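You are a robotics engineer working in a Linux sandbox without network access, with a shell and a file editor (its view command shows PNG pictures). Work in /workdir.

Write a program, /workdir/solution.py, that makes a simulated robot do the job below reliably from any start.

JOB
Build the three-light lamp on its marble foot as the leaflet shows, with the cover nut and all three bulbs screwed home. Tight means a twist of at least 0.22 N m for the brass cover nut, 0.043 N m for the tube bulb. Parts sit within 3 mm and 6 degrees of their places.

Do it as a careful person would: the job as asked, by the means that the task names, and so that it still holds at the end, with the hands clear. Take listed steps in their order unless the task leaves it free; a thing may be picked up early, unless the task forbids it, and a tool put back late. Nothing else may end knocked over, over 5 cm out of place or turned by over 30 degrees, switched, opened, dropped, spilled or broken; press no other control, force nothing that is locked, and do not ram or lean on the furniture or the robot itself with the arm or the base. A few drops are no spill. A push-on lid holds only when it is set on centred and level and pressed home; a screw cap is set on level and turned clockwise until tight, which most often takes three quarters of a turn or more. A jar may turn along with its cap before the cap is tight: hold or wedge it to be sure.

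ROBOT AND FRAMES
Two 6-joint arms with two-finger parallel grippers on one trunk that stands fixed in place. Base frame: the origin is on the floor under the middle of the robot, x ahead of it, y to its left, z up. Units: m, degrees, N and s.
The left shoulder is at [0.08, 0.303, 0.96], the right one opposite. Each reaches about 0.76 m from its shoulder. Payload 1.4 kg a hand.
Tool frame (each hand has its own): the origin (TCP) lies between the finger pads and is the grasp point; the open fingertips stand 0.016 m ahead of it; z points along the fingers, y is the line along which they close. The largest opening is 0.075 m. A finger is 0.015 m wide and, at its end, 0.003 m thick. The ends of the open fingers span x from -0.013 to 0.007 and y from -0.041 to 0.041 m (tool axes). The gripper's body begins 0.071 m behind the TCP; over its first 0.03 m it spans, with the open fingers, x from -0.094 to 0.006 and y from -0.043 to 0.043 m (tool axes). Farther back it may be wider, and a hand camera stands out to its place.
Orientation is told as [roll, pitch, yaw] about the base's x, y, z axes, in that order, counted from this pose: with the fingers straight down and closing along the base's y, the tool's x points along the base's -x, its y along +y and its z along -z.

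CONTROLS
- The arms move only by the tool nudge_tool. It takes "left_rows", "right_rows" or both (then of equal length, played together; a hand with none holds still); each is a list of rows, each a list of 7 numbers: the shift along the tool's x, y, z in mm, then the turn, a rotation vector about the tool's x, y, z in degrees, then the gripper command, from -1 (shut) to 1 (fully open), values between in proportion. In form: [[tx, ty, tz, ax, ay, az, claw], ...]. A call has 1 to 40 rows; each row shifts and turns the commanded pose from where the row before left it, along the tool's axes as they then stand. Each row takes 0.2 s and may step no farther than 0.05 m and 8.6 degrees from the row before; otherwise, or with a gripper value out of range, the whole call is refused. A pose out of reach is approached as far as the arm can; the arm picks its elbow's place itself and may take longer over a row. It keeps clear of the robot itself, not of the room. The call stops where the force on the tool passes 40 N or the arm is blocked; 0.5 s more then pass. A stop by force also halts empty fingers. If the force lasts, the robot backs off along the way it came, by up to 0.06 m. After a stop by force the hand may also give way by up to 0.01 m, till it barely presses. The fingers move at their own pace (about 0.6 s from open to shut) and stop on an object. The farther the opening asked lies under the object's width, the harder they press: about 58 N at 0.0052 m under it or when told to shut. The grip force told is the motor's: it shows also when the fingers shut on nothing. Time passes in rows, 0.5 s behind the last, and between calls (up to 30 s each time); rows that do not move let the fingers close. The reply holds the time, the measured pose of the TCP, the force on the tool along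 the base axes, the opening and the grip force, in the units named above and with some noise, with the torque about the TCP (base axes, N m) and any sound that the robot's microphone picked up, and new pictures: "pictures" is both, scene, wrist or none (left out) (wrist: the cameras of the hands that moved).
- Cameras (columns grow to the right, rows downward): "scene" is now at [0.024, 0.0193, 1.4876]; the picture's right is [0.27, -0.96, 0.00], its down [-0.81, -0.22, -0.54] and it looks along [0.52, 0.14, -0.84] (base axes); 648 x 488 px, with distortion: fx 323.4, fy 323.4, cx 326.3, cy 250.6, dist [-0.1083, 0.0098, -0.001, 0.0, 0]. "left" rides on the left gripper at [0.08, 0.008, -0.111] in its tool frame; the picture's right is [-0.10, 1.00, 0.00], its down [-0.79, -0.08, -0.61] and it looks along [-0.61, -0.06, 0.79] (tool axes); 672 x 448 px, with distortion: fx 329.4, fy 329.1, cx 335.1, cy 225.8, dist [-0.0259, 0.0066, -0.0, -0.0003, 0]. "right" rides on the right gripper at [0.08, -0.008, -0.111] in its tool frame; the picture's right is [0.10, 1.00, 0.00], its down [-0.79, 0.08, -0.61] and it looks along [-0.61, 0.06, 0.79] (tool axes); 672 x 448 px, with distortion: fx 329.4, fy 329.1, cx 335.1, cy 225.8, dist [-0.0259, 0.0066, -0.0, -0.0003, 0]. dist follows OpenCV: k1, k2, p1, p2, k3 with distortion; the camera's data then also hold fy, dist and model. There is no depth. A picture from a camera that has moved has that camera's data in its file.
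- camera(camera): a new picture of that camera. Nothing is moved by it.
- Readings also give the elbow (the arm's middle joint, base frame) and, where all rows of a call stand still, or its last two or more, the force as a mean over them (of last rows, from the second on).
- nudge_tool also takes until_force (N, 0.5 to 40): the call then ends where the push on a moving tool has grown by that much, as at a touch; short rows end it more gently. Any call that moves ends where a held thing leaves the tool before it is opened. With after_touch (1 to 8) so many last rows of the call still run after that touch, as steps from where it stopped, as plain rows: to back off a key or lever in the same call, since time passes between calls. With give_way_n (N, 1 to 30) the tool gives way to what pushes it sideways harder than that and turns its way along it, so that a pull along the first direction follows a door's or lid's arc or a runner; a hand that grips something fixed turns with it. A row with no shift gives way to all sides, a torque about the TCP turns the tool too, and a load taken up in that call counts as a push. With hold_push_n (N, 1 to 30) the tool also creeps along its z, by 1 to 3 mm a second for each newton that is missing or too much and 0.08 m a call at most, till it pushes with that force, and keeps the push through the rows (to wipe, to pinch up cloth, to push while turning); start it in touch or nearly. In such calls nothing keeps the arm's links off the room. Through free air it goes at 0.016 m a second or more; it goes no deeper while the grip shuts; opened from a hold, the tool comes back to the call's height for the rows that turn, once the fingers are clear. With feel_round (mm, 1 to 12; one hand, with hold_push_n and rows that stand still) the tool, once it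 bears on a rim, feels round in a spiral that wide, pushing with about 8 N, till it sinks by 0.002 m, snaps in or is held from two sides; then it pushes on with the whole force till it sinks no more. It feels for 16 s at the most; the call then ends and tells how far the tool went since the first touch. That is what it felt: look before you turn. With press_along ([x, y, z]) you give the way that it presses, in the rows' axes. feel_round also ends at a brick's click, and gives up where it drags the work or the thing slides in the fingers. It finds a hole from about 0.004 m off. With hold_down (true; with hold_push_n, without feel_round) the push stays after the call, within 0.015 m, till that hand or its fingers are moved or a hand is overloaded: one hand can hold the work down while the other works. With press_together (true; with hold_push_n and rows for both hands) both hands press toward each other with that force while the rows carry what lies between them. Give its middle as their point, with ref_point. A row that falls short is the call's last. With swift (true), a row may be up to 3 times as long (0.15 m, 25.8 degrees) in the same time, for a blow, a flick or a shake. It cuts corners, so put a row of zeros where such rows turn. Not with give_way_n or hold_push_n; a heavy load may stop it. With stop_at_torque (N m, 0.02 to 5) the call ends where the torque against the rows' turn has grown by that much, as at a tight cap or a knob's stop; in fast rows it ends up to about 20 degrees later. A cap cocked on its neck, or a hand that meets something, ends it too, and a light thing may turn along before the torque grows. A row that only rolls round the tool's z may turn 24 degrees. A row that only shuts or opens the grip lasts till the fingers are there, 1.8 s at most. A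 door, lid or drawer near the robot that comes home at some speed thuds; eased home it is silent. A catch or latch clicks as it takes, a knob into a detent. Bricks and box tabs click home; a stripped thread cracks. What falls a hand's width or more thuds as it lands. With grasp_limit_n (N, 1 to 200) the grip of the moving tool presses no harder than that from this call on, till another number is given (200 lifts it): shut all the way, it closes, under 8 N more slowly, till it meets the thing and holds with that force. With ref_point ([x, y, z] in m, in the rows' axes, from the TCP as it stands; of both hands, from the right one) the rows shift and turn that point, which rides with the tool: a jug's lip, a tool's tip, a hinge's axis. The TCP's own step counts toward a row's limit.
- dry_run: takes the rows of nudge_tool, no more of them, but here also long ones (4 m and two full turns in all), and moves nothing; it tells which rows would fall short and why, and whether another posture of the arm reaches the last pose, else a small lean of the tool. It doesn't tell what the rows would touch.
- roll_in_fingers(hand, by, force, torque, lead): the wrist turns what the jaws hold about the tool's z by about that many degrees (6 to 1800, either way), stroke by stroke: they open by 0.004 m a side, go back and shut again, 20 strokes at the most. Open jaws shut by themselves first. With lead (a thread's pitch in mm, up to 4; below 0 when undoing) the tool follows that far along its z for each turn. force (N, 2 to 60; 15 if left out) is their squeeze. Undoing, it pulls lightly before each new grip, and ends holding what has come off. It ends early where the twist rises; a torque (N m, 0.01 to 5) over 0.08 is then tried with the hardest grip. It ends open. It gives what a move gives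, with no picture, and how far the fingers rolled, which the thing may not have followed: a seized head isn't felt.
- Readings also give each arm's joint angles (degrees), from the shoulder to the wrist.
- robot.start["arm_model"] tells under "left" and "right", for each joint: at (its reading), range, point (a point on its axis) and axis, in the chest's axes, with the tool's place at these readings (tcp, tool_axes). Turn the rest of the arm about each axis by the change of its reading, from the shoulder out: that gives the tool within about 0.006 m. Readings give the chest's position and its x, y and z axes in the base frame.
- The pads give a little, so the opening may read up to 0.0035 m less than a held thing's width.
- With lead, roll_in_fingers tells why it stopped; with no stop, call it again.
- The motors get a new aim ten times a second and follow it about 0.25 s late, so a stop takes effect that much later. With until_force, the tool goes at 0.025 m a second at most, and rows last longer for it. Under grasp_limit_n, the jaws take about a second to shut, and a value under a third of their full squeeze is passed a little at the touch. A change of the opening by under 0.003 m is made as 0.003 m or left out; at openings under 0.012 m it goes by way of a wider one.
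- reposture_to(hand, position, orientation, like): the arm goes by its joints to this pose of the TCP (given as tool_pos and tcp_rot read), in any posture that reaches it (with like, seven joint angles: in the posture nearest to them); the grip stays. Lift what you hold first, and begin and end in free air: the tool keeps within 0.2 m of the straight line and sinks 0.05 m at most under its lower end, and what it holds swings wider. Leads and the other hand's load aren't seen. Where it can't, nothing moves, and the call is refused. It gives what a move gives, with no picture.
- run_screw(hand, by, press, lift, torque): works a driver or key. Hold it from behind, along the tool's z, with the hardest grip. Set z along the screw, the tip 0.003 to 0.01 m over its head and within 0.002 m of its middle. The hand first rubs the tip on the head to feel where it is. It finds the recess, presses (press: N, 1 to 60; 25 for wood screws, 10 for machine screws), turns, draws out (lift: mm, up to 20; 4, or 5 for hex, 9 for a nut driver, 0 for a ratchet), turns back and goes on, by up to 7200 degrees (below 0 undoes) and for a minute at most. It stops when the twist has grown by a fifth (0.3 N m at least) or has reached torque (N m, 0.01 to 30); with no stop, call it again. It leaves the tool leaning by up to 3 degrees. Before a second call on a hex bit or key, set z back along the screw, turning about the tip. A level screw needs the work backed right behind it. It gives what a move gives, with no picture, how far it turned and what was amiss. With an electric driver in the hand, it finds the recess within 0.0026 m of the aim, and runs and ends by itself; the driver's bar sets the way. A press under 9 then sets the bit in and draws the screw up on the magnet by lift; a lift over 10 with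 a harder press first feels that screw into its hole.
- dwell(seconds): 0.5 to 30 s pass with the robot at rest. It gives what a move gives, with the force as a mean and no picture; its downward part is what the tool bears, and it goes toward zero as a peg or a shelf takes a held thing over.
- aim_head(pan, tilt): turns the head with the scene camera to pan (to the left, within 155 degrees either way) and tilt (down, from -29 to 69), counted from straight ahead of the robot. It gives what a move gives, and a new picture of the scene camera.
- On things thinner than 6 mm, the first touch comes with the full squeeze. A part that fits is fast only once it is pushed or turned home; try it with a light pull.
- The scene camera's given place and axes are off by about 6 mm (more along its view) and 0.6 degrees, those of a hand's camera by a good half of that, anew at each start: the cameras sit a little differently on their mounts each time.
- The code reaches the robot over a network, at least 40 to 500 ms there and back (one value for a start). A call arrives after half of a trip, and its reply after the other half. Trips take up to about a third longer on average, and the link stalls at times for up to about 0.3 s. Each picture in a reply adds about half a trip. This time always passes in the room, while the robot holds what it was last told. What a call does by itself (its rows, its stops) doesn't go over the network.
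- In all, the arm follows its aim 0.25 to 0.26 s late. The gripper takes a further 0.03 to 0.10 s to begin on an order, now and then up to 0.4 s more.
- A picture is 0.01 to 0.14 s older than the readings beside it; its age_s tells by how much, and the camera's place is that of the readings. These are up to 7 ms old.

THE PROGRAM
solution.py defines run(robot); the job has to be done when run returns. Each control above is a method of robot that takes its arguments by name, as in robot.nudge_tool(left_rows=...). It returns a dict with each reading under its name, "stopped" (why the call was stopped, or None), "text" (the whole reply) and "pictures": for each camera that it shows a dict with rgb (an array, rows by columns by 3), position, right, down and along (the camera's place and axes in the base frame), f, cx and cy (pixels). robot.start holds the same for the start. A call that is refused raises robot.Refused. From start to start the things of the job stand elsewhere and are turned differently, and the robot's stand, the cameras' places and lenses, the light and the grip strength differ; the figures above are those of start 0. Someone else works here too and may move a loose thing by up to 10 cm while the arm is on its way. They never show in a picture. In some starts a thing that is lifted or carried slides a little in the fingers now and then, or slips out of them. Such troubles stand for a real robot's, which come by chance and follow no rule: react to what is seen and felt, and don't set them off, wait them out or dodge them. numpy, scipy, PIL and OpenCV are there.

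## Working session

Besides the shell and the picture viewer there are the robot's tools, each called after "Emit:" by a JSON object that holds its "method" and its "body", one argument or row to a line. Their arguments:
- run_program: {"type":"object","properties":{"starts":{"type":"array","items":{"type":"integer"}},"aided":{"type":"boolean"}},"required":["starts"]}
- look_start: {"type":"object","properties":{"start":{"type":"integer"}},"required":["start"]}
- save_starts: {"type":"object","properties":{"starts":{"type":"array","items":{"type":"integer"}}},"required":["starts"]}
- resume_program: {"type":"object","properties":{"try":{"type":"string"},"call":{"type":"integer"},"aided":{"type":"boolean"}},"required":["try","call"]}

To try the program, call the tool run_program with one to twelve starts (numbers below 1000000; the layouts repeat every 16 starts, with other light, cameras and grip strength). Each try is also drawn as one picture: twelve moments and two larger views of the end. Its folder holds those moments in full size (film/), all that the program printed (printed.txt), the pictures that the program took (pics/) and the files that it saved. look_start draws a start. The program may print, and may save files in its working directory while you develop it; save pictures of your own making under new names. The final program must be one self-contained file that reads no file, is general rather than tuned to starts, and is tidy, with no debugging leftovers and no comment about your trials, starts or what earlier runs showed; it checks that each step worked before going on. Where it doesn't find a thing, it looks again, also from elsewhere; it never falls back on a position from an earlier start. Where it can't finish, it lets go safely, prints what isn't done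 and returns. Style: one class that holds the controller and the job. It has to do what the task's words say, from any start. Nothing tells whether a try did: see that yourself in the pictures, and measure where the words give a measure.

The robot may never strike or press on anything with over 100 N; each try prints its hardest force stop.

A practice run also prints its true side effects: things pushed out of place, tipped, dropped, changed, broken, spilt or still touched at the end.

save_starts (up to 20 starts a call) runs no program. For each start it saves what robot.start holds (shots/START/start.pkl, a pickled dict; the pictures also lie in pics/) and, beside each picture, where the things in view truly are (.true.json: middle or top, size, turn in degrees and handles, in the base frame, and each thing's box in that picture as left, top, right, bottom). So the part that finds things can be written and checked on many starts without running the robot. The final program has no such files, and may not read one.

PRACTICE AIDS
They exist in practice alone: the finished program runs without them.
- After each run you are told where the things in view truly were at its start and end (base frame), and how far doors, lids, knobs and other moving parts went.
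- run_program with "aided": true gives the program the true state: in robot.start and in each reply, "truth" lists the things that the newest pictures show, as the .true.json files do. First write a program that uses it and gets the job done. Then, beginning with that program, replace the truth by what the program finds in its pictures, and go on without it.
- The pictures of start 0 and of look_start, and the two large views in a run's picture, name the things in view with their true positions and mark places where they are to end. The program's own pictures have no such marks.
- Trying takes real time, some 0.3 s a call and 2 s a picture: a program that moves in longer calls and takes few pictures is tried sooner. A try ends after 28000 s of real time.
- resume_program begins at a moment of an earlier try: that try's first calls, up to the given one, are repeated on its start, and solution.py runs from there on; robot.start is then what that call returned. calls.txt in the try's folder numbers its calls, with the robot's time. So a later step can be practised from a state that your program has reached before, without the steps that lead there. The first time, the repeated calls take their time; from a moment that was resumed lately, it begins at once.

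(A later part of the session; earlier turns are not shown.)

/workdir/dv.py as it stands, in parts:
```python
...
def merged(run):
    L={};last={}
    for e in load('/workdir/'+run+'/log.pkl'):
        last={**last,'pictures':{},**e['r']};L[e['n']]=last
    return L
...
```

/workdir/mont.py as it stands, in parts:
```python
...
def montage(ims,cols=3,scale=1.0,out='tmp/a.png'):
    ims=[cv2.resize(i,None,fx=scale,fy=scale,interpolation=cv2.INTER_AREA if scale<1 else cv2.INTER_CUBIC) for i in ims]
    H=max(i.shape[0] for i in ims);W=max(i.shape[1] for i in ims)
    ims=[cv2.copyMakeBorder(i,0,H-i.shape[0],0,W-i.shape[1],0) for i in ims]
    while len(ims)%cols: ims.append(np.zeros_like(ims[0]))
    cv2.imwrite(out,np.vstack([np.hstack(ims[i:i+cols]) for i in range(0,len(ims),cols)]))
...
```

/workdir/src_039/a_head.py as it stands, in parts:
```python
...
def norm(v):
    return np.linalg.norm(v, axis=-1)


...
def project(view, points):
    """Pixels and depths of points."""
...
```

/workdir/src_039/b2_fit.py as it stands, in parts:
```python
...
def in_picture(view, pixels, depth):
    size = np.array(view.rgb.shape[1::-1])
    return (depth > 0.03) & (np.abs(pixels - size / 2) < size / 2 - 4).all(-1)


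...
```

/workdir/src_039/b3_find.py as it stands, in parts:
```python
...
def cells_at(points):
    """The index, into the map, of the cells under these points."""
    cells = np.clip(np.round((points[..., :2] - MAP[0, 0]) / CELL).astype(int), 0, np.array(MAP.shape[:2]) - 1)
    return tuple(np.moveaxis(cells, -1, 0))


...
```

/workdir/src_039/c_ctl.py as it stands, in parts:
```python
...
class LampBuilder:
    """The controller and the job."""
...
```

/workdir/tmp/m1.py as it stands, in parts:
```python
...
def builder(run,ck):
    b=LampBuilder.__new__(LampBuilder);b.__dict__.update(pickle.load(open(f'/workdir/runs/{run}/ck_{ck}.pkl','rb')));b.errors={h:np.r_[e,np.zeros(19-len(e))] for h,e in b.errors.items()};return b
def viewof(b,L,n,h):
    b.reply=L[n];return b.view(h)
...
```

```bash
cd /workdir && cat src/b1_shapes.py src/b2_fit.py; cat devrun.py tmp/m1.py tmp/ed.py sol_dev.py
```

```text
# ---------------------------------------------------------------- shapes

BRASS, RED, BLUE, WHITE, BLACK, WOOD, BARE, STEEL = range(8)


class Shape:
    """A skin of four-cornered facets, from lofts: (rings of corners in mm, paint)."""

    def __init__(self, *lofts, spacing=2.0, blank=lambda x, y, z: False):
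        self.lofts, corners, facets, edges, paints = lofts, [], [], [], []
        for rings, paint in lofts:
            n, m = rings.shape[:2]
            v = sum(map(len, corners)) + np.arange(n * m).reshape(n, m)
            f = sum(map(len, facets)) + np.arange((n - 1) * m).reshape(n - 1, m)
            w = np.roll(v, -1, 1)
            corners.append(rings.reshape(-1, 3) * MM)
            facets.append(np.stack([v[:-1], w[:-1], w[1:], v[1:]], -1).reshape(-1, 4))
            edges += [np.stack([v[1:-1], w[1:-1], f[:-1], f[1:]], -1).reshape(-1, 4),
                      np.stack([v[1:], v[:-1], np.roll(f, 1, 1), f], -1).reshape(-1, 4)]
            paints.append(np.full(f.size, paint))
        self.corners, edges = np.vstack(corners), np.vstack(edges)
        self.facets, self.paints = self.corners[np.vstack(facets)], np.concatenate(paints)
        areas = np.cross(self.facets[:, 2] - self.facets[:, 0], self.facets[:, 3] - self.facets[:, 1]) / 2
        self.normals, self.areas = unit(areas), norm(areas)
        lengths = norm(self.corners[edges[:, 1]] - self.corners[edges[:, 0]])
        counts = np.ceil(lengths / (spacing * MM) - 1e-3).astype(int)
        which = np.repeat(np.arange(len(edges)), counts)
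        self.edges = edges[which]
        self.share = (np.arange(len(which)) - (np.cumsum(counts) - counts)[which] + 0.5) / counts[which]
        start, end = self.corners[self.edges[:, 0]], self.corners[self.edges[:, 1]]
        self.spots, self.along = start + self.share[:, None] * (end - start), unit(end - start)
        self.lengths = (lengths / np.maximum(counts, 1))[which]
        self.sides = self.normals[self.edges[:, 2:]]
        self.crease = (((self.sides[:, 0] * self.sides[:, 1]).sum(1) < np.cos(50 * DEG))
                       & ~np.asarray(blank(*self.spots.T / MM)))
        self.middle = (self.corners.min(0) + self.corners.max(0)) / 2
        self.centre = self.areas @ self.facets.mean(1) / self.areas.sum()
        self.radius = norm(self.corners - self.middle).max()
        self.skin = thinned(self.spots, 5 * MM)

    def lofts_at(self, T):
        return [(carry(T, rings * MM) / MM, paint) for rings, paint in self.lofts]


def thinned(points, cell):
    return points[np.unique(np.floor(points / cell), axis=0, return_index=True)[1]]


def lathe(paint, profile, sides=32, at=(0, 0, 0)):
    """A turned body. The profile is r, z, r, z ... from the bottom's middle round the outside."""
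    r, z = np.reshape(profile, (-1, 2)).T[..., None]
    angle = np.arange(sides) * 2 * np.pi / sides
    r = r * (1 + (np.pi / sides) ** 2 / 6)
    return np.stack(np.broadcast_arrays(r * np.cos(angle), r * np.sin(angle), z), -1) + at, paint


def stack(paint, outlines, heights):
    """A body through level outlines, closed at both ends."""
    rings = [np.c_[outline, np.full(len(outline), z)] for outline, z in zip(outlines, heights)]
    return np.array([rings[0] * 0 + rings[0].mean(0), *rings, rings[-1] * 0 + rings[-1].mean(0)]), paint


def oblong(x0, x1, y0, y1):
    return np.array([[x0, y0], [x1, y0], [x1, y1], [x0, y1]], float)


def spun(loft, angle):
    return carry(upright(0, 0, 0, angle), loft[0]), loft[1]


def hub_shape(rim=29.0, floor=6.5, top=17.2, slot=8.2, flare=9.7, boss=9.0, boss_top=20.2, pin_top=21.3):
    def sector(half):
        angle = np.linspace(np.arcsin(half / rim), 120 * DEG - np.arcsin(half / rim), 9)
        return np.vstack([(half / np.sqrt(3), half), rim * np.c_[np.cos(angle), np.sin(angle)]])

    third = [(stack(BRASS, [sector(slot), sector(slot), sector(flare)], [floor, top - 2.5, top])[0][1:], BRASS),
             lathe(STEEL, [2.9, floor, 2.9, pin_top - 2.5, 1.3, pin_top, 0, pin_top], 12, (PIN / MM, 0, 0))]
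    plate = lathe(BRASS, [0, 0, rim, 0, rim, floor, boss, floor, boss, boss_top, 4, boss_top, 4, 0], 36)
    return Shape(plate, *[spun(loft, k * 120 * DEG) for loft in third for k in range(3)],
                 blank=lambda x, y, z: (abs(z - floor) < 0.1) & (np.cos(3 * np.arctan2(y, x)) < 0.6))


def arm_shape(base=14.4, seat=25.0, tube=9.65, inner=-83.3, outer=-60.2, half=7.55, high=13.9, neck=5.8):
    x, z = np.linspace(outer, 1 - base, 11), 7 + 12.2 * np.sin(np.linspace(0, np.pi, 11)) ** 1.5
    slope = np.arctan(np.gradient(z, x))[:, None]
    c, s = neck * np.cos(np.arange(12) * 30 * DEG), neck * np.sin(np.arange(12) * 30 * DEG)
    bow = np.stack(np.broadcast_arrays(x[:, None] - s * np.sin(slope), c, z[:, None] + s * np.cos(slope)), -1)
    return Shape(lathe(BLACK, [0, 0, base, 0, base, seat, tube, seat, tube, seat + 0.1]),
                 lathe(BRASS, [tube, seat, tube, 78.5, tube - 1.2, 80, 7.45, 80, 7.45, 60]),
                 stack(BLACK, [oblong(inner, outer, -half, half)] * 2, [0, high]), (bow, BLACK),
                 lathe(BLACK, [3.1, high, 3.1, high + 0.1, 0, high + 0.1], 12, (-EYE / MM, 0, 0)))


def finger_shape(side):
    z, x, inner, outer = np.array([[-76, -94, 3, 25], [-53, -80, 3, 25], [-32, -45, 1.5, 17.5], [-10, -26, 0, 8],
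                                   [0, -17, 0, 6], [15, -4, 0, 3]]).T
    y = np.sort([side * inner, side * outer], 0)
    return Shape(stack(BLACK, [oblong(x[k], 7, *y[:, k]) for k in range(6)], z))


PIN, EYE = 19.8 * MM, 74.9 * MM        # hub's middle to a pin; an arm's tube to its eye
HOLES = (-52, 0, 52)                   # mm along the block
FINGERS = {side: finger_shape(side) for side in (1, -1)}
PALM = Shape(stack(BLACK, [oblong(-94, 8, -43, 43)] * 2, [-105, -62]))
SHAPES = {
    "foot": Shape(lathe(WHITE, [0, 0, 67.8, 0, 67.8, 14.1, 61.5, 18.3, 3.65, 22.6], 48),
                  lathe(BRASS, [3.65, 22.6, 3.65, 115, 2.5, 118, 0, 118], 16), spacing=3),
    "column": Shape(lathe(RED, [0, 0, 24, 0, 24, 4.7, 15.2, 9.9, 20.5, 17, 22.8, 25, 21.4, 30, 17.3, 38, 12.4, 46.1,
                                20.6, 53, 20.6, 58, 4.2, 58, 4.2, 40])),
    "hub": hub_shape(),
    "arm": arm_shape(),
    "nut": Shape(lathe(BRASS, [0, 0, 27, 0, 27, 2.1, 12, 6.3, 12, 19.1, 13.85, 22.8, 13.95, 28.8, 12.3, 34, 9.1, 38.2,
                               4.8, 41, 0, 41.9])),
    "cup": Shape(lathe(BRASS, [12.5, 0, 23, 0, 25.5, 10.6, 22.9, 10.6, 20.9, 2.6, 10.1, 2.6, 12.5, 0])),
    "sleeve": Shape(lathe(WHITE, [0, 0, 13.45, 0, 13.45, 37, 18.95, 37, 18.95, 40, 13.4, 40, 13.4, 48.2, 12.2, 50,
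                                  9.9, 50, 9.9, 20])),
    "bulb": Shape(lathe(STEEL, [0, 0, 4.1, 0, 6.5, 2.8, 6.5, 13.9, 0, 13.9], 24),
                  lathe(WHITE, [0, 13.9, 9, 13.9, 12, 21.4, 12, 47, 9.55, 54.2, 4.1, 57.6, 0, 57.7], 24)),
    "shade": Shape(lathe(BLUE, [46.5, 0, 48, 0, 27.8, 69, 26.7, 69.6], 40),
                   lathe(WHITE, [26.7, 69.6, 26.7, 69.7, 23.7, 69.7, 23.7, 60], 40), spacing=3),
    "block": Shape(stack(WOOD, [oblong(-80, 80, -22, 22)] * 2, [0, 18]),
                   *[lathe(WOOD, [7.2, 18, 7.2, 18.1, 0, 18.1], 16, (x, 0, 0)) for x in HOLES], spacing=3),
}


def hand_shapes(tool, opening):
    return [(PALM, tool)] + [(FINGERS[s], tool @ pose((0, s * opening / 2, 0))) for s in (1, -1)]


def joined(things, about=np.zeros(3), within=np.inf):
    """Several things, given as (shape, pose), as one shape that is fitted by its edges near a point."""
    def gathered(name, moves):
        return np.concatenate([getattr(shape, name) @ T[:3, :3].T + moves * T[:3, 3] for shape, T in things])

    spots, corners = gathered("spots", 1), gathered("corners", 1)
    distances, middle = norm(spots - about), (corners.min(0) + corners.max(0)) / 2
    near = distances < max(within, distances.min() + within / 3)
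    return Record(spots=spots[near], along=gathered("along", 0)[near], sides=gathered("sides", 0)[near],
                  lengths=np.concatenate([shape.lengths for shape, _ in things])[near],
                  crease=np.concatenate([shape.crease for shape, _ in things])[near], corners=corners, middle=middle,
                  facets=gathered("facets", 1), normals=gathered("normals", 0), radius=norm(corners - middle).max())


# ---------------------------------------------------------------- fitting shapes to pictures

def prepare(view):
    """Adds to a view its tones (light and two colour differences) and a map of its edges' directions."""
    r, g, b = np.moveaxis(np.sqrt((view.rgb.astype(np.float32) + 6) / 261), -1, 0)
    view.tones = np.dstack([cv2.GaussianBlur((r + 2 * g + b) / 4, (0, 0), 0.6),
                            cv2.GaussianBlur(np.dstack([r - g, 0.6 * (b - g)]), (0, 0), 0.9)])
    gx, gy = (cv2.Scharr(view.tones, cv2.CV_32F, *d, scale=1 / 32) for d in ((1, 0), (0, 1)))
    xx, xy, yy = (gx * gx).sum(-1), (gx * gy).sum(-1), (gy * gy).sum(-1)
    view.grain = max(float(np.sqrt(np.percentile(xx + yy, 30))), 0.002)
    view.ridges = np.dstack([xx - yy, 2 * xy]) / (xx + yy + (3 * view.grain) ** 2)[..., None]
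    return view


def painted(view, things):
    """Which pixels the things, given as (shape, pose), cover."""
    mask = np.zeros(view.rgb.shape[:2], np.uint8)
    for shape, T in things:
        pixels, depth = project(view, carry(T, shape.facets.reshape(-1, 3)))
        for facet in np.int32(pixels.reshape(-1, 4, 2)[depth.reshape(-1, 4).min(1) > 0.01]):
            cv2.fillConvexPoly(mask, facet, 1)
    return mask


def sample(image, pixels):
    flat = np.float32(pixels).reshape(-1, pixels.shape[-2], 2)
    found = [cv2.remap(image, flat[k:k + 30000], None, cv2.INTER_LINEAR) for k in range(0, len(flat), 30000)]
    return np.concatenate(found).reshape(pixels.shape[:-1] + image.shape[2:])


def in_picture(view, pixels, depth):
    size = np.array(view.rgb.shape[1::-1])
    return (depth > 0.03) & (np.abs(pixels - size / 2) < size / 2 - 4).all(-1)


def hidden(eye, points, things):
    """Which points lie behind one of the things, given as (shape, pose)."""
    covered = np.zeros(len(points), bool)
    for shape, T in things:
        local = carry(inv(T), np.vstack([eye, points]))
        rays, middle = local[1:] - local[0], shape.middle - local[0]
        near = np.flatnonzero(~covered & (norm(np.cross(unit(rays), middle)) < shape.radius))
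        if len(near):
            facets = shape.facets - local[0]
            offset = (facets.mean(1) * shape.normals).sum(1)
            facets, planes = facets[offset < -1e-6], (shape.normals / np.minimum(offset, -1e-6)[:, None])[offset < -1e-6]
            walls = np.cross(facets, np.roll(facets, -1, 1))
            hit = np.float32(rays[near] - 1.5 * MM * unit(rays[near])) @ np.float32(planes.T) > 1
            for k in range(4):
                hit &= np.float32(rays[near]) @ np.float32(walls[:, k].T) <= 0
            covered[near] = hit.any(1)
    return covered


def outline(view, shape, T, others=(), most=300):
    """Spots on the shape's edges that show in the view, and the pixels of edge that each stands for."""
    eye = carry(inv(T), view.T[:3, 3])
    facing = (shape.sides @ (eye - shape.spots)[..., None])[..., 0] > 0
    spots = np.flatnonzero((facing[:, 0] != facing[:, 1]) | (shape.crease & facing[:, 0]))
    points = carry(T, shape.spots[spots])
    pixels, depth = project(view, points)
    run = project(view, points + shape.along[spots] @ T[:3, :3].T * shape.lengths[spots, None])[0] - pixels
    keep = np.flatnonzero(in_picture(view, pixels, depth) & (norm(run) > 0.2))
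    stride = max(1.0, len(keep) / (2 * most))
    keep = keep[np.arange(0, len(keep) - 0.5, stride).astype(int)]
    keep = keep[~hidden(view.T[:3, 3], points[keep], [*view.hands, *others, (shape, T)])]
    return Record(spots=spots[keep], points=shape.spots[spots[keep]], weights=stride * norm(run[keep]),
                  normals=unit(run[keep]) @ [[0, 1], [-1, 0]])


def agreement(ridges, line, pixels):
    """How well an outline at these pixels lies on a picture's edges: the sum over its length, each pixel up to 1."""
    x, y = line.normals.T
    found = sample(ridges, pixels)
    return found.reshape(found.shape[:-2] + (-1,)) @ np.float32(np.c_[x * x - y * y, 2 * x * y] * line.weights[:, None]).ravel()


def freedom(about, shifts=(), turns=()):
    """The ways a thing may have moved, one a row: shifts, and turns about a point, each of its likely size."""
    return np.array([np.r_[s, 0, 0, 0] for s in shifts] + [np.r_[np.cross(about, t), t] for t in turns])


def screwed(twist):
    motion = np.zeros((4, 4))
    motion[:3, :3], motion[:3, 3] = skew(twist[3:]), twist[:3]
    return linalg.expm(motion)


def edge_misses(view, line, T, reach):
    """How far along its normal each spot of an outline finds an edge, and how clearly."""
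    steps = np.arange(-np.ceil(2 * reach) - 1, np.ceil(2 * reach) + 1.1, 0.5)
    pixels = project(view, carry(T, line.points))[0][:, None] + steps[:, None] * line.normals[:, None]
    across = line.normals[:, None] @ [[0, 1], [-1, 0]]
    tones = sum(sample(view.tones, pixels + k * across) for k in (-1, 0, 1)) / 3
    slope = norm(tones[:, 2:] - tones[:, :-2])
    peak = (slope[:, 1:-1] >= slope[:, :-2]) & (slope[:, 1:-1] > slope[:, 2:])
    merit = peak * np.sqrt(slope[:, 1:-1]) * np.exp(-0.5 * (steps[2:-2] / reach) ** 2)
    best, rows = merit.argmax(1) + 1, np.arange(len(merit))
    a, b, c = (slope[rows, best + k] for k in (-1, 0, 1))
    misses = steps[best + 1] + np.clip(0.25 * (a - c) / np.minimum(a - 2 * b + c, -1e-9), -0.5, 0.5)
    return misses, peak.any(1) * b * b / (b * b + (4 * view.grain) ** 2)


def fit(views, shape, T, free, others=(), start=None, reach=2.5):
    """Moves a shape from T, in the ways that are free, till it lies on the edges in the views.

    Returns its pose, the freedom that is left, the share of its outline found and that outline's length."""
    amounts = np.zeros(len(free)) if start is None else np.array(start, float)
    for step in range(9):
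        now = screwed(amounts @ free) @ T
        if step % 3 == 0:
            lines = [(view, line) for view in views if len((line := outline(view, shape, now, others)).points)]
        H, pull, width = np.eye(len(free)), -amounts, max(1.0, reach * 0.8 ** step)
        for view, line in lines:
            points = carry(now, line.points)
            rates = (line.normals[:, None] @ pixel_rates(view.T, view.K[0, 0], points))[:, 0]
            rates = np.c_[rates, np.cross(points, rates)] @ free.T
            misses, clear = edge_misses(view, line, now, width)
            weights = 0.5 * line.weights * clear / (1 + (1.6 * misses / width) ** 2) ** 2
            H, pull = H + rates.T @ (weights[:, None] * rates), pull + rates.T @ (weights * misses)
        amounts = amounts + np.linalg.solve(H, pull)
    now, length = screwed(amounts @ free) @ T, sum(line.weights.sum() for _, line in lines)
    found = sum(agreement(view.ridges, line, project(view, carry(now, line.points))[0]) for view, line in lines)
    return Record(T=now, free=np.linalg.solve(np.linalg.cholesky(H), free), amounts=amounts,
                  share=float(found / max(length, 1)), length=length)


def likeliest(fits):
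    """The fit that explains most. Outline that a fit hides counts as poorly found, so hiding a dim edge doesn't pay."""
    longest = max(found.length for found in fits) + 1
    return max(fits, key=lambda found: (found.share - 0.25) * found.length / longest - 0.006 * found.amounts @ found.amounts)


def search(views, shape, T, free, others=(), span=2.5, tries=3):
    """Like fit, but first scans the three freedoms that show most, out to `span` times their likely size."""
    lines = [(view, line) for view in views if len((line := outline(view, shape, T, others, 50)).points)]
    if not lines:
        return Record(T=T, free=free, amounts=np.zeros(len(free)), share=0.0, length=0.0)
    rates = []
    for view, line in lines:
        points = carry(T, line.points)
        rates.append(pixel_rates(view.T, view.K[0, 0], points) @ (free[:, :3].T - skew(points) @ free[:, 3:].T))
    across = np.vstack([(line.normals[:, None] @ rate)[:, 0] for (_, line), rate in zip(lines, rates)])
    _, sizes, ways = np.linalg.svd(across / np.sqrt(len(across)))
    steps = [int(min(span * size / 1.2, most)) for size, most in zip(sizes, (16, 12, 4))]
    grid = np.stack(np.meshgrid(*[np.arange(-n, n + 1) * span / max(n, 1) for n in steps], indexing="ij"), -1)
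    amounts = grid @ ways[:len(steps)]
    merit = sum(agreement(cv2.GaussianBlur(view.ridges, (0, 0), 0.9), line,
                          np.float32(project(view, carry(T, line.points))[0])
                          + np.tensordot(np.float32(amounts), np.float32(rate), (-1, -1)))
                for (view, line), rate in zip(lines, rates))
    merit = merit / sum(line.weights.sum() for _, line in lines) - 0.008 * (grid ** 2).sum(-1)
    peaks = np.argwhere((merit == ndimage.maximum_filter(merit, 3)) & (merit >= min(0.6 * merit.max() - 0.03, merit.max())))
    peaks = sorted(map(tuple, peaks), key=lambda peak: -merit[peak])[:tries]
    return likeliest([fit(views, shape, T, free, others, amounts[peak]) for peak in peaks])
"""dev wrapper: logging, checkpoints, fit pictures"""
import sys,pickle,glob,time,os,traceback
sys.path.insert(0,'/workdir')
exec(compile(''.join(open(f).read() for f in sorted(glob.glob('/workdir/src/*.py'))),'all','exec'))
from devlib import Rec
from mont import tag
np.set_printoptions(precision=1,suppress=True,linewidth=170)
def crop(v,sh,T,others,t,size=300):
    px=project(v,carry(T,sh.corners))[0]
    lo,hi=np.clip(px.min(0),0,v.rgb.shape[1::-1]),np.clip(px.max(0),0,v.rgb.shape[1::-1]);c=(lo+hi)/2;w=max((hi-lo).max()*1.25,30);s=-size/w
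    A=np.c_[np.eye(2)*s,size/2-s*c];im=cv2.warpAffine(v.rgb[:,:,::-1].copy(),A,(size,size),flags=cv2.INTER_CUBIC);im=(255*(im/255.)**.65).astype(np.uint8)
    l=outline(v,sh,T,others,100)
    if len(l.points):
        for p in project(v,carry(T,l.points))[0]@A[:,:2].T+A[:,2]: cv2.circle(im,(int(p[0]*16),int(p[1]*16)),14,(0,255,0),-1,cv2.LINE_AA,4)
    return tag(im,t)
class Dev(LampBuilder):
    def __init__(s,robot,resume=None):
        r=Rec(robot);LampBuilder.__init__(s,r);s._out=open('dev.txt','w');s._k=0;os.makedirs('fits',exist_ok=True);s._t=time.time()
        if resume:
            s.__dict__.update(pickle.load(open(f'/workdir/runs/{resume[0]}/ck_{resume[1]}.pkl','rb')));r._n=resume[1]
            s.errors={h:np.r_[e,np.zeros(19-len(e))] for h,e in s.errors.items()}
    def say(s,*a): print(s.robot._n,*[round(float(x),2) if isinstance(x,float) else np.array(x) if isinstance(x,tuple) else x for x in a],file=s._out,flush=True)
    def mark(s,t):
        s.say('=====',t,'clock',s.reply['clock'],'real',round(time.time()-s._t),'cpu',round(time.process_time()))
        d={k:v for k,v in s.__dict__.items() if k[0]!='_' and k not in('robot','guesses')};d['reply']={k:v for k,v in s.reply.items() if k!='pictures'}
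        pickle.dump(d,open(f'ck_{s.robot._n}.pkl','wb'))
    def show(s,views,shape,found,others,t):
        s.say('  fit',t,views[0].hand[0],found.share,round(found.length),found.amounts)
        for v in views[:2]:
            s._k+=1;cv2.imwrite(f'fits/{s.robot._n:04d}_{s._k:04d}.jpg',crop(v,shape,found.T,others,f'{s.robot._n}{v.hand[0]} {t} {found.share:.2f}'))
    def heard(s):
        t=[l for l in s.reply['text'].split('\n') if not l.startswith(('left_','right_','left joints','right joints','chest','head','clock','picture'))]
        if t: s.say('  !!',t)
LIMIT=3
import sys;sys.path.insert(0,'/workdir')
from dv import *
def builder(run,ck):
    b=LampBuilder.__new__(LampBuilder);b.__dict__.update(pickle.load(open(f'/workdir/runs/{run}/ck_{ck}.pkl','rb')));b.errors={h:np.r_[e,np.zeros(19-len(e))] for h,e in b.errors.items()};return b
def viewof(b,L,n,h):
    b.reply=L[n];return b.view(h)
if __name__=='__main__':
    b=builder('013_start1',18);L=merged('runs/013_start1');ims=[]
    for n,h in ((42,'left'),(41,'right')):
        v=viewof(b,L,n,h);F=b.base(STEM).T
        f=search([v],SHAPES['foot'],F,freedom(F[:3,3],np.eye(3)*2*MM))
        print((f.T-F)[:3,3]*1000)
        c=project(v,carry(f.T,np.array([0,0,.022])))[0];s=-12;A=np.c_[np.eye(2)*s,250-s*c]
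        im=cv2.warpAffine(v.rgb[:,:,::-1].copy(),A,(500,500),flags=cv2.INTER_CUBIC)
        for z in (18,21,24,27):
            a=np.arange(24)*15*DEG
            for p in project(v,carry(f.T,np.c_[3.6*np.cos(a),3.6*np.sin(a),0*a+z]*MM))[0]@A[:,:2].T+A[:,2]: cv2.circle(im,(int(p[0]),int(p[1])),1,{18:(0,0,255),21:(0,255,0),24:(255,0,0),27:(0,0,0)}[z],-1)
        ims.append(im)
    montage(ims,2)
def sub(f,a,b,c=1):
    f='/workdir/src/'+f;s=open(f).read();assert a in s,(f,a);open(f,'w').write(s.replace(a,b,c))
def between(f,a,b,new):
    f='/workdir/src/'+f;s=open(f).read();i=s.index(a);j=s.index(b,i) if b else len(s);open(f,'w').write(s[:i]+new+s[j:])
import sys
sys.path.insert(0,'/workdir')
from devrun import *
def run(robot):
    b=Dev(robot)
    try:
        b.build()
    except Exception:
        b.say(traceback.format_exc());print('CRASH',traceback.format_exc()[-600:])
```

```bash
cd /workdir && cat tmp/k2.py; cat dv.py | head -50; ls runs | tail -30; ./lg 040_start118 125 175 | head -70; ./lg 040_start99 350 400 | head -50
```

```text
"""leaning finder on the failed 038 seeks"""
import sys;sys.path.insert(0,'/workdir');sys.path.insert(0,'/workdir/tmp')
from m1 import *
LampBuilder.say=lambda s,*a:print('   ',*a) if a[0]=='aligned' else None;LampBuilder.show=lambda s,*a:None
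cases=pickle.load(open('tmp/cases038.pkl','rb'));ims=[];C0=dict(COUNTS)
for i in map(int,sys.argv[2].split(',')):
    run,seeks,end,kind,drop,l=cases[i];L=merged('runs/'+run);b=builder(run,seeks[0]);COUNTS.update(C0)
    for k,c in b.missing().items(): COUNTS[k]-=c-(k==kind)
    pics=[(n,c) for n in range(seeks[0]+1,end+1) for c in L[n]['pictures']][:3]
    V=[viewof(b,L,n,c) for n,c in pics];dist=norm(MAP-b.traces[0][:2]);t=time.time()
    b.refit(V,dist<.13);print(i,run,kind,'missing',b.missing());n0=len(b.parts)
    for rests in (all_rests,leaning_rests):
        if b.missing():
            b.add_missing(V,b.region&(dist<.22),rests)
            print('   ',rests.__name__,[(p.kind,round(lean_of(p.T)/DEG)) for p in b.parts[n0:]],round(time.time()-t),'s',[(g.kind,round(g.merit,2),round(g.share,2),round(g.colour,2),round(lean_of(g.T)/DEG)) for g in sorted(find_things.guesses,key=lambda g:-g.merit)[:2]],flush=True)
    new=b.parts[n0:];b.refit(V,dist<.13,lean=6*DEG);b.map_clutter()
    for p in new:
        print('    holds',p.kind,round(lean_of(p.T)/DEG),any(p is q for q in b.parts),{h:round(float(s.costs.min()),1) for h,s in b.start_holds(p).items()})
        if p.T[2,2]<.9 and p.kind!='bulb':
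            l=b.plan_move(p,b.seat(p.kind,0 if COUNTS[p.kind]>1 else STEM),{h:np.where(HOLDS[p.kind].builds&HOLDS[p.kind].clear,0,np.inf) for h in HANDS},True);print('      plan',getattr(l,'way','-'),l.cost,getattr(l,'hold',0)//36//len(TILTS),round(lean_of(getattr(l,'T',np.eye(4)))/DEG))
        for v in V[:2]: ims.append(draw(v,[(SHAPES[p.kind],p.T)],200,f'{i} {p.kind}',b.shapes(p)))
    if b.missing() and find_things.guesses:
        g=max(find_things.guesses,key=lambda g:g.merit)
        for v in V: ims.append(draw(v,[(SHAPES[g.kind],g.T)],200,f'{i} ?{g.kind}',b.shapes(),pad=1.8))
montage(ims,8);import shutil;shutil.copy('tmp/a.png',f'tmp/{sys.argv[1]}.png')
"""offline helpers"""
import sys,pickle,time,glob
for f in sorted(glob.glob('/workdir/src/[ab]*.py')): exec(compile(open(f).read(),f,'exec'))
from devlib import load,rpy2R
from mont import montage,tag
np.set_printoptions(precision=2,suppress=True,linewidth=170)
def merged(run):
    L={};last={}
    for e in load('/workdir/'+run+'/log.pkl'):
        last={**last,'pictures':{},**e['r']};L[e['n']]=last
    return L
def readpose(r,h):
    T=pose(r[h+'_tool_pos']);T[:3,:3]=rpy2R(r[h+'_tcp_rot']);return T
def qof(r,h): return np.radians(np.array(r[h+'_joint angles'])[[0,1,3,4,5,6]])
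def toolof(r,h,E): return corrected(h,qof(r,h),E[h])@readpose(r,h)
def cal(r,c,E):
    p=r['pictures'][c];v=Record(hand=c if c!='scene' else None,rgb=p['rgb'],given=camera_pose(p),K=np.array([[p['f'],0,p['cx']],[0,p['fy'],p['cy']],[0,0,1.]]),dist=np.array(p['dist'],float))
    v.T=v.given
    if v.hand:
        v.q=qof(r,c);v.read=readpose(r,c);m=corrected(c,v.q,E[c]);v.tool=m@v.read;v.T=seated(m@v.given,v.tool,E[c][6:12])
    v.hands=[s for h in HANDS for s in hand_shapes(toolof(r,h,E),r[h+'_gripper_width'])]
    return prepare(v)
def draw(v,things,size=400,t='',others=(),pad=1.25,about=None):
    """crop round the first thing with outlines"""
    sh,T=things[0][:2];px=project(v,carry(T,sh.corners))[0] if about is None else project(v,about)[0]
    lo,hi=np.maximum(px.min(0),0),np.minimum(px.max(0),v.rgb.shape[1::-1]);c=(lo+hi)/2;w=max((hi-lo).max()*pad,30);s=size/w*(-1 if v.hand else 1)
    A=np.c_[np.eye(2)*s,size/2-s*c];im=cv2.warpAffine(v.rgb[:,:,::-1].copy(),A,(size,size),flags=cv2.INTER_CUBIC);im=(255*(im/255.)**.65).astype(np.uint8)
    for k,(sh,T) in enumerate(things):
        l=outline(v,sh,T,[x for j,x in enumerate(things) if j!=k]+list(others))
        if len(l.points):
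            for p in project(v,carry(T,l.points))[0]@A[:,:2].T+A[:,2]: cv2.circle(im,(int(p[0]*16),int(p[1]*16)),16,[(0,255,0),(255,0,255),(0,255,255),(255,255,0)][k%4],-1,cv2.LINE_AA,4)
    return tag(im,t)
KIND={'foot':'foot','column':'column','hub':'hub','lamp arm':'arm','nut':'nut','cup':'cup','sleeve':'sleeve','shade':'shade','bulb':'bulb'}
def truths(tr):
    out=[]
    for t in tr:
        k=[v for n,v in KIND.items() if n in t['name']]
        if not k: continue
        k=k[0];T=upright(*t['centre'][:2],t['foot_top_z'][0],t['yaw']*DEG)
        if k=='arm': T=T@pose((.035,0,0))
        if k=='hub': T=T@upright(0,0,0,30*DEG)
        out.append((k,T,t))
    return out
exec(compile(''.join(open(f).read() for f in sorted(glob.glob('/workdir/src/[c-y]*.py'))),'cls','exec'))
class Replay:
    class Refused(Exception): pass
    def __init__(s,run): s.L=load('/workdir/'+run+'/log.pkl');s.start=s.L[0]['r'];s._n=0
    def __getattr__(s,name):
        def g(**kw):
            s._n+=1;return s.L[s._n]['r']
037_start73
037_start78
037_start86
037_start89
038_start0
038_start12
038_start15
038_start2
038_start3
038_start5
038_start6
038_start9
039_start102
039_start105
039_start106
039_start107
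039_start108
039_start109
039_start110
039_start111
039_start96
039_start98
040_start100
040_start101
040_start103
040_start104
040_start107
040_start118
040_start97
040_start99
125 rests arm [ 0.9 -1.4 -0.2]
128 rests arm [ 0.8 -0.6 -0.6]
130 gripped arm left 22.0 [ 1.3 -0.9 -1.6] -0.8 41.0
131 ===== mount arm 0 clock 357.8 real 510 cpu 59
132   !! ['heard: thud']
132 DROP arm 29 31 [35.4  8.5 86.9]
132 SETBACK the arm was let go
135 ===== arm 0 clock 373.1 real 528 cpu 59
138 refit sleeve -0.06 1568 [ 0.8 -1.   0.3]
138 refit bulb 0.59 693 [-0.3  3.2 -0.7]
138 found [('sleeve', 0.62, 0)] {'arm': 1}
140 lamp [-1.2  0.9  2.8] -0.17 0.61 1
140 seated [-1.4  3.1 -5.4] 3.01 0.13 871
140 seated [-0.  -1.4 -0.7] 3.0 -0.05 707
140 seated [ -1.3   0.3 -10.8] 11.16 0.19 910
140 seated [-2.6 -2.  16.3] 14.47 0.02 789
140 refit bulb 0.66 637 [-0. -0.  0.]
140 refit sleeve 0.62 1614 [ 0.3 -0.  -0.3]
156 refit cup 0.75 1678 [ 0.7  0.3 -1.2]
156 refit nut 0.8 1125 [0.  0.9 0.6]
156 refit sleeve 0.61 1778 [0.5 0.8 0.3]
156 refit arm 0.65 2540 [ 0.6  0.3 -0.5]
156 refit cup 0.72 2771 [-0.1 -1.   0.6]
156 refit shade 0.62 1829 [ 0.9 -1.8  0. ]
156 refit cup 0.71 1938 [ 0.7 -0.1 -0.4]
156 refit shade 0.71 936 [ 2.4 -2.8  0.2]
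156 refit shade 0.7 2588 [ 1.6 -0.   0.6]
156 refit bulb 0.67 797 [ 0.5 -0.2  0.6]
156 refit bulb 0.57 971 [0.1 0.1 0.2]
156 refit sleeve 0.62 2173 [-1.5 -0.5  1.8]
156 refit sleeve 0.67 2725 [-0.8  1.8  1.9]
156 refit cup 0.74 1676 [-0.1  0.2 -0.1]
156 refit nut 0.8 1125 [0. 0. 0.]
156 refit sleeve 0.61 1778 [ 0. -0.  0.]
156 refit arm 0.64 2531 [-0.   0.2 -0. ]
156 refit cup 0.72 2772 [-0.2  0.   0.2]
156 refit shade 0.66 1823 [-0.2  0.4 -0.8]
156 refit cup 0.72 1927 [ 2.2  1.  -1.1]
156 refit shade 0.71 935 [ 0.1 -0.   0.1]
156 refit shade 0.7 2591 [ 0.1  0.  -0. ]
156 refit bulb 0.67 797 [0. 0. 0.]
156 refit bulb 0.57 964 [0.  0.  0.1]
156 refit sleeve 0.62 2176 [-0.   0.   0.1]
156 refit sleeve 0.67 2721 [-0.   0.1  0.1]
156 SETBACK can't find arm
158 ===== arm 0 clock 521.2 real 734 cpu 125
158 leg arm direct left 1.17
159 rests arm [-1.  -0.5  1. ]
162 rests arm [-0.4  0.1 -0.1]
164 gripped arm left 37.0 [-1.5 -1.4 -2.3] -0.6 40.8
165 ===== mount arm 0 clock 538.8 real 754 cpu 126
171 lamp [-0.1  0.2  1.7] -0.35 0.63 1
171 sight left [0.  0.3 0.1] [0.1 0.1 0. ] [0.3 2.6]
171 sight right [-2.2 -3.3  1.3] [ 0.2 -0.3 -0.1] [0.2 0.3]
171 miss [ 0.5  0.4 27.4] True
174 lowered [-5.5 -4.4  3.9] [0.1, -0.3, 2.0]
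175 felt [-0.3 -0.5 -3.6] [-1.1, -0.9, 0.1]
351 rests sleeve [ 0.1 -0.2 -0.2]
353 gripped sleeve left 22.0 [ 0.4 -0.2  0.4] -0.9 15.6
354 ===== mount sleeve 1 clock 931.1 real 1444 cpu 83
355   !! ['heard: thud']
355 DROP sleeve 14 15 [26.3  3.9 93.9]
355 SETBACK the sleeve was let go
358 ===== sleeve 1 clock 942.3 real 1455 cpu 83
361 refit sleeve 0.72 1887 [-1.6  2.7 -2.2]
363 lamp [ 0.8 -1.1  1.5] -0.55 0.65 1
363 seated [1.  3.5 1.2] 0.0 0.1 568
363 seated [ 3.6 -1.2  1. ] 0.0 0.11 582
363 seated [-0.  -0.8 -3.7] 29.89 0.15 535
363 seated [-0.5  0.2  0.7] 14.9 0.03 474
363 refit sleeve 0.71 1887 [-0.1  0.   0. ]
379 refit block 0.79 1942 [ 0.8 -0.4  0.5]
379 refit bulb 0.69 637 [ 1.8  0.6 -1.6]
379 refit sleeve 0.75 2467 [0.3 0.6 0.7]
379 refit bulb 0.65 606 [ 0.4 -1.5  0.5]
379 refit bulb 0.68 861 [ 1.  -0.1  0.5]
379 refit shade 0.75 1396 [ 0.7 -0.7  1.6]
379 refit shade 0.69 2418 [-1.4 -0.1  1.1]
379 refit shade 0.68 2200 [-0.3  0.2  0.7]
379 refit block 0.79 1942 [-0.  -0.1  0. ]
379 refit bulb 0.69 637 [ 0. -0. -0.]
379 refit sleeve 0.75 2468 [0. 0. 0.]
379 refit bulb 0.65 606 [ 0.1 -0.1  0.1]
379 refit bulb 0.68 861 [-0. -0.  0.]
379 refit shade 0.76 1403 [ 0.  -0.6  0.7]
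379 refit shade 0.69 2421 [-0.6 -0.2  0.4]
379 refit shade 0.7 2200 [-0.3 -0.5  0.3]
379 SETBACK can't find sleeve
381 ===== sleeve 1 clock 1077.5 real 1628 cpu 129
381 leg sleeve direct left 3.11
382 rests sleeve [1.4 2.4 0.6]
385 rests sleeve [-0.3 -0.3 -0. ]
387 gripped sleeve left 37.0 [-0.   0.8  0.4] -0.9 15.1
388 ===== mount sleeve 1 clock 1096.1 real 1646 cpu 130
393 lamp [0.2 0.8 1. ] 0.31 0.76 1
393 sight left [0.8 1.3 1.4] [-0.1  0.   0.4] [0.2 2.4]
393 sight right [1.3 1.5 0.5] [1.  1.3 0.8] [0.2 0.4]
393 miss [-0.3 -0.9 62.5] True
396 lowered [-0.4 -0.7 -3.5] [0.7, 0.0, 0.0]
397 lowered [ 0.7  0.1 -4.4] [-0.2, 0.4, 3.4]
400 lamp [-0.4 -0.9  1.6] -0.01 0.71 1
400 seated [-0.2 -0.9  0.4] 0.0 0.77 611
400 seated [-0.6  0.4 -0. ] 0.0 0.66 331
400 ===== sleeve 2 clock 1119.3 real 1688 cpu 132
```

```bash
cd /workdir && cat > tmp/k3.py <<'EOF'
"""show the seek views of dead ends"""
import sys;sys.path.insert(0,'/workdir');sys.path.insert(0,'/workdir/tmp')
from m1 import *
LampBuilder.say=lambda s,*a:None;LampBuilder.show=lambda s,*a:None
ims=[]
for run,ck,end,at in (('040_start118',135,156,(.423,.022,.775)),('040_start99',358,379,(.571,.166,.755)),('040_start103',None,None,(.345,-.034,.852))):
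    if ck is None:
        ck=min(n for f in glob.glob(f'runs/{run}/ck_*.pkl') if (n:=int(f.split('_')[-1][:-4]))>365);end=ck+21
    L=merged('runs/'+run);b=builder(run,ck);at=np.array(at)
    print(run,ck,'region',b.region[cells_at(at)],'free',b.free[cells_at(at)],b.traces)
    V=[(n,viewof(b,L,n,c)) for n in range(ck+1,end+1) for c in L[n]['pictures']]
    V=[(n,v) for n,v in V if in_picture(v,*project(v,at))]
    for n,v in sorted(V,key=lambda p:norm(p[1].T[:3,3]-at))[:5]:
        c=project(v,at)[0];s=-250/(0.16*330/norm(v.T[:3,3]-at));A=np.c_[np.eye(2)*s,125-s*c]
        ims.append(tag(cv2.warpAffine(v.rgb[:,:,::-1].copy(),A,(250,250),flags=cv2.INTER_CUBIC),f'{run[-3:]} {n}{v.hand[0]}'))
montage(ims,5)
EOF
python tmp/k3.py
```

```text
040_start118 135 region True free True [array([0.35, 0.09, 0.87])]
040_start99 358 region True free False [array([0.26, 0.04, 0.94])]
040_start103 368 region True free True [array([ 0.35, -0.07,  0.94])]
```

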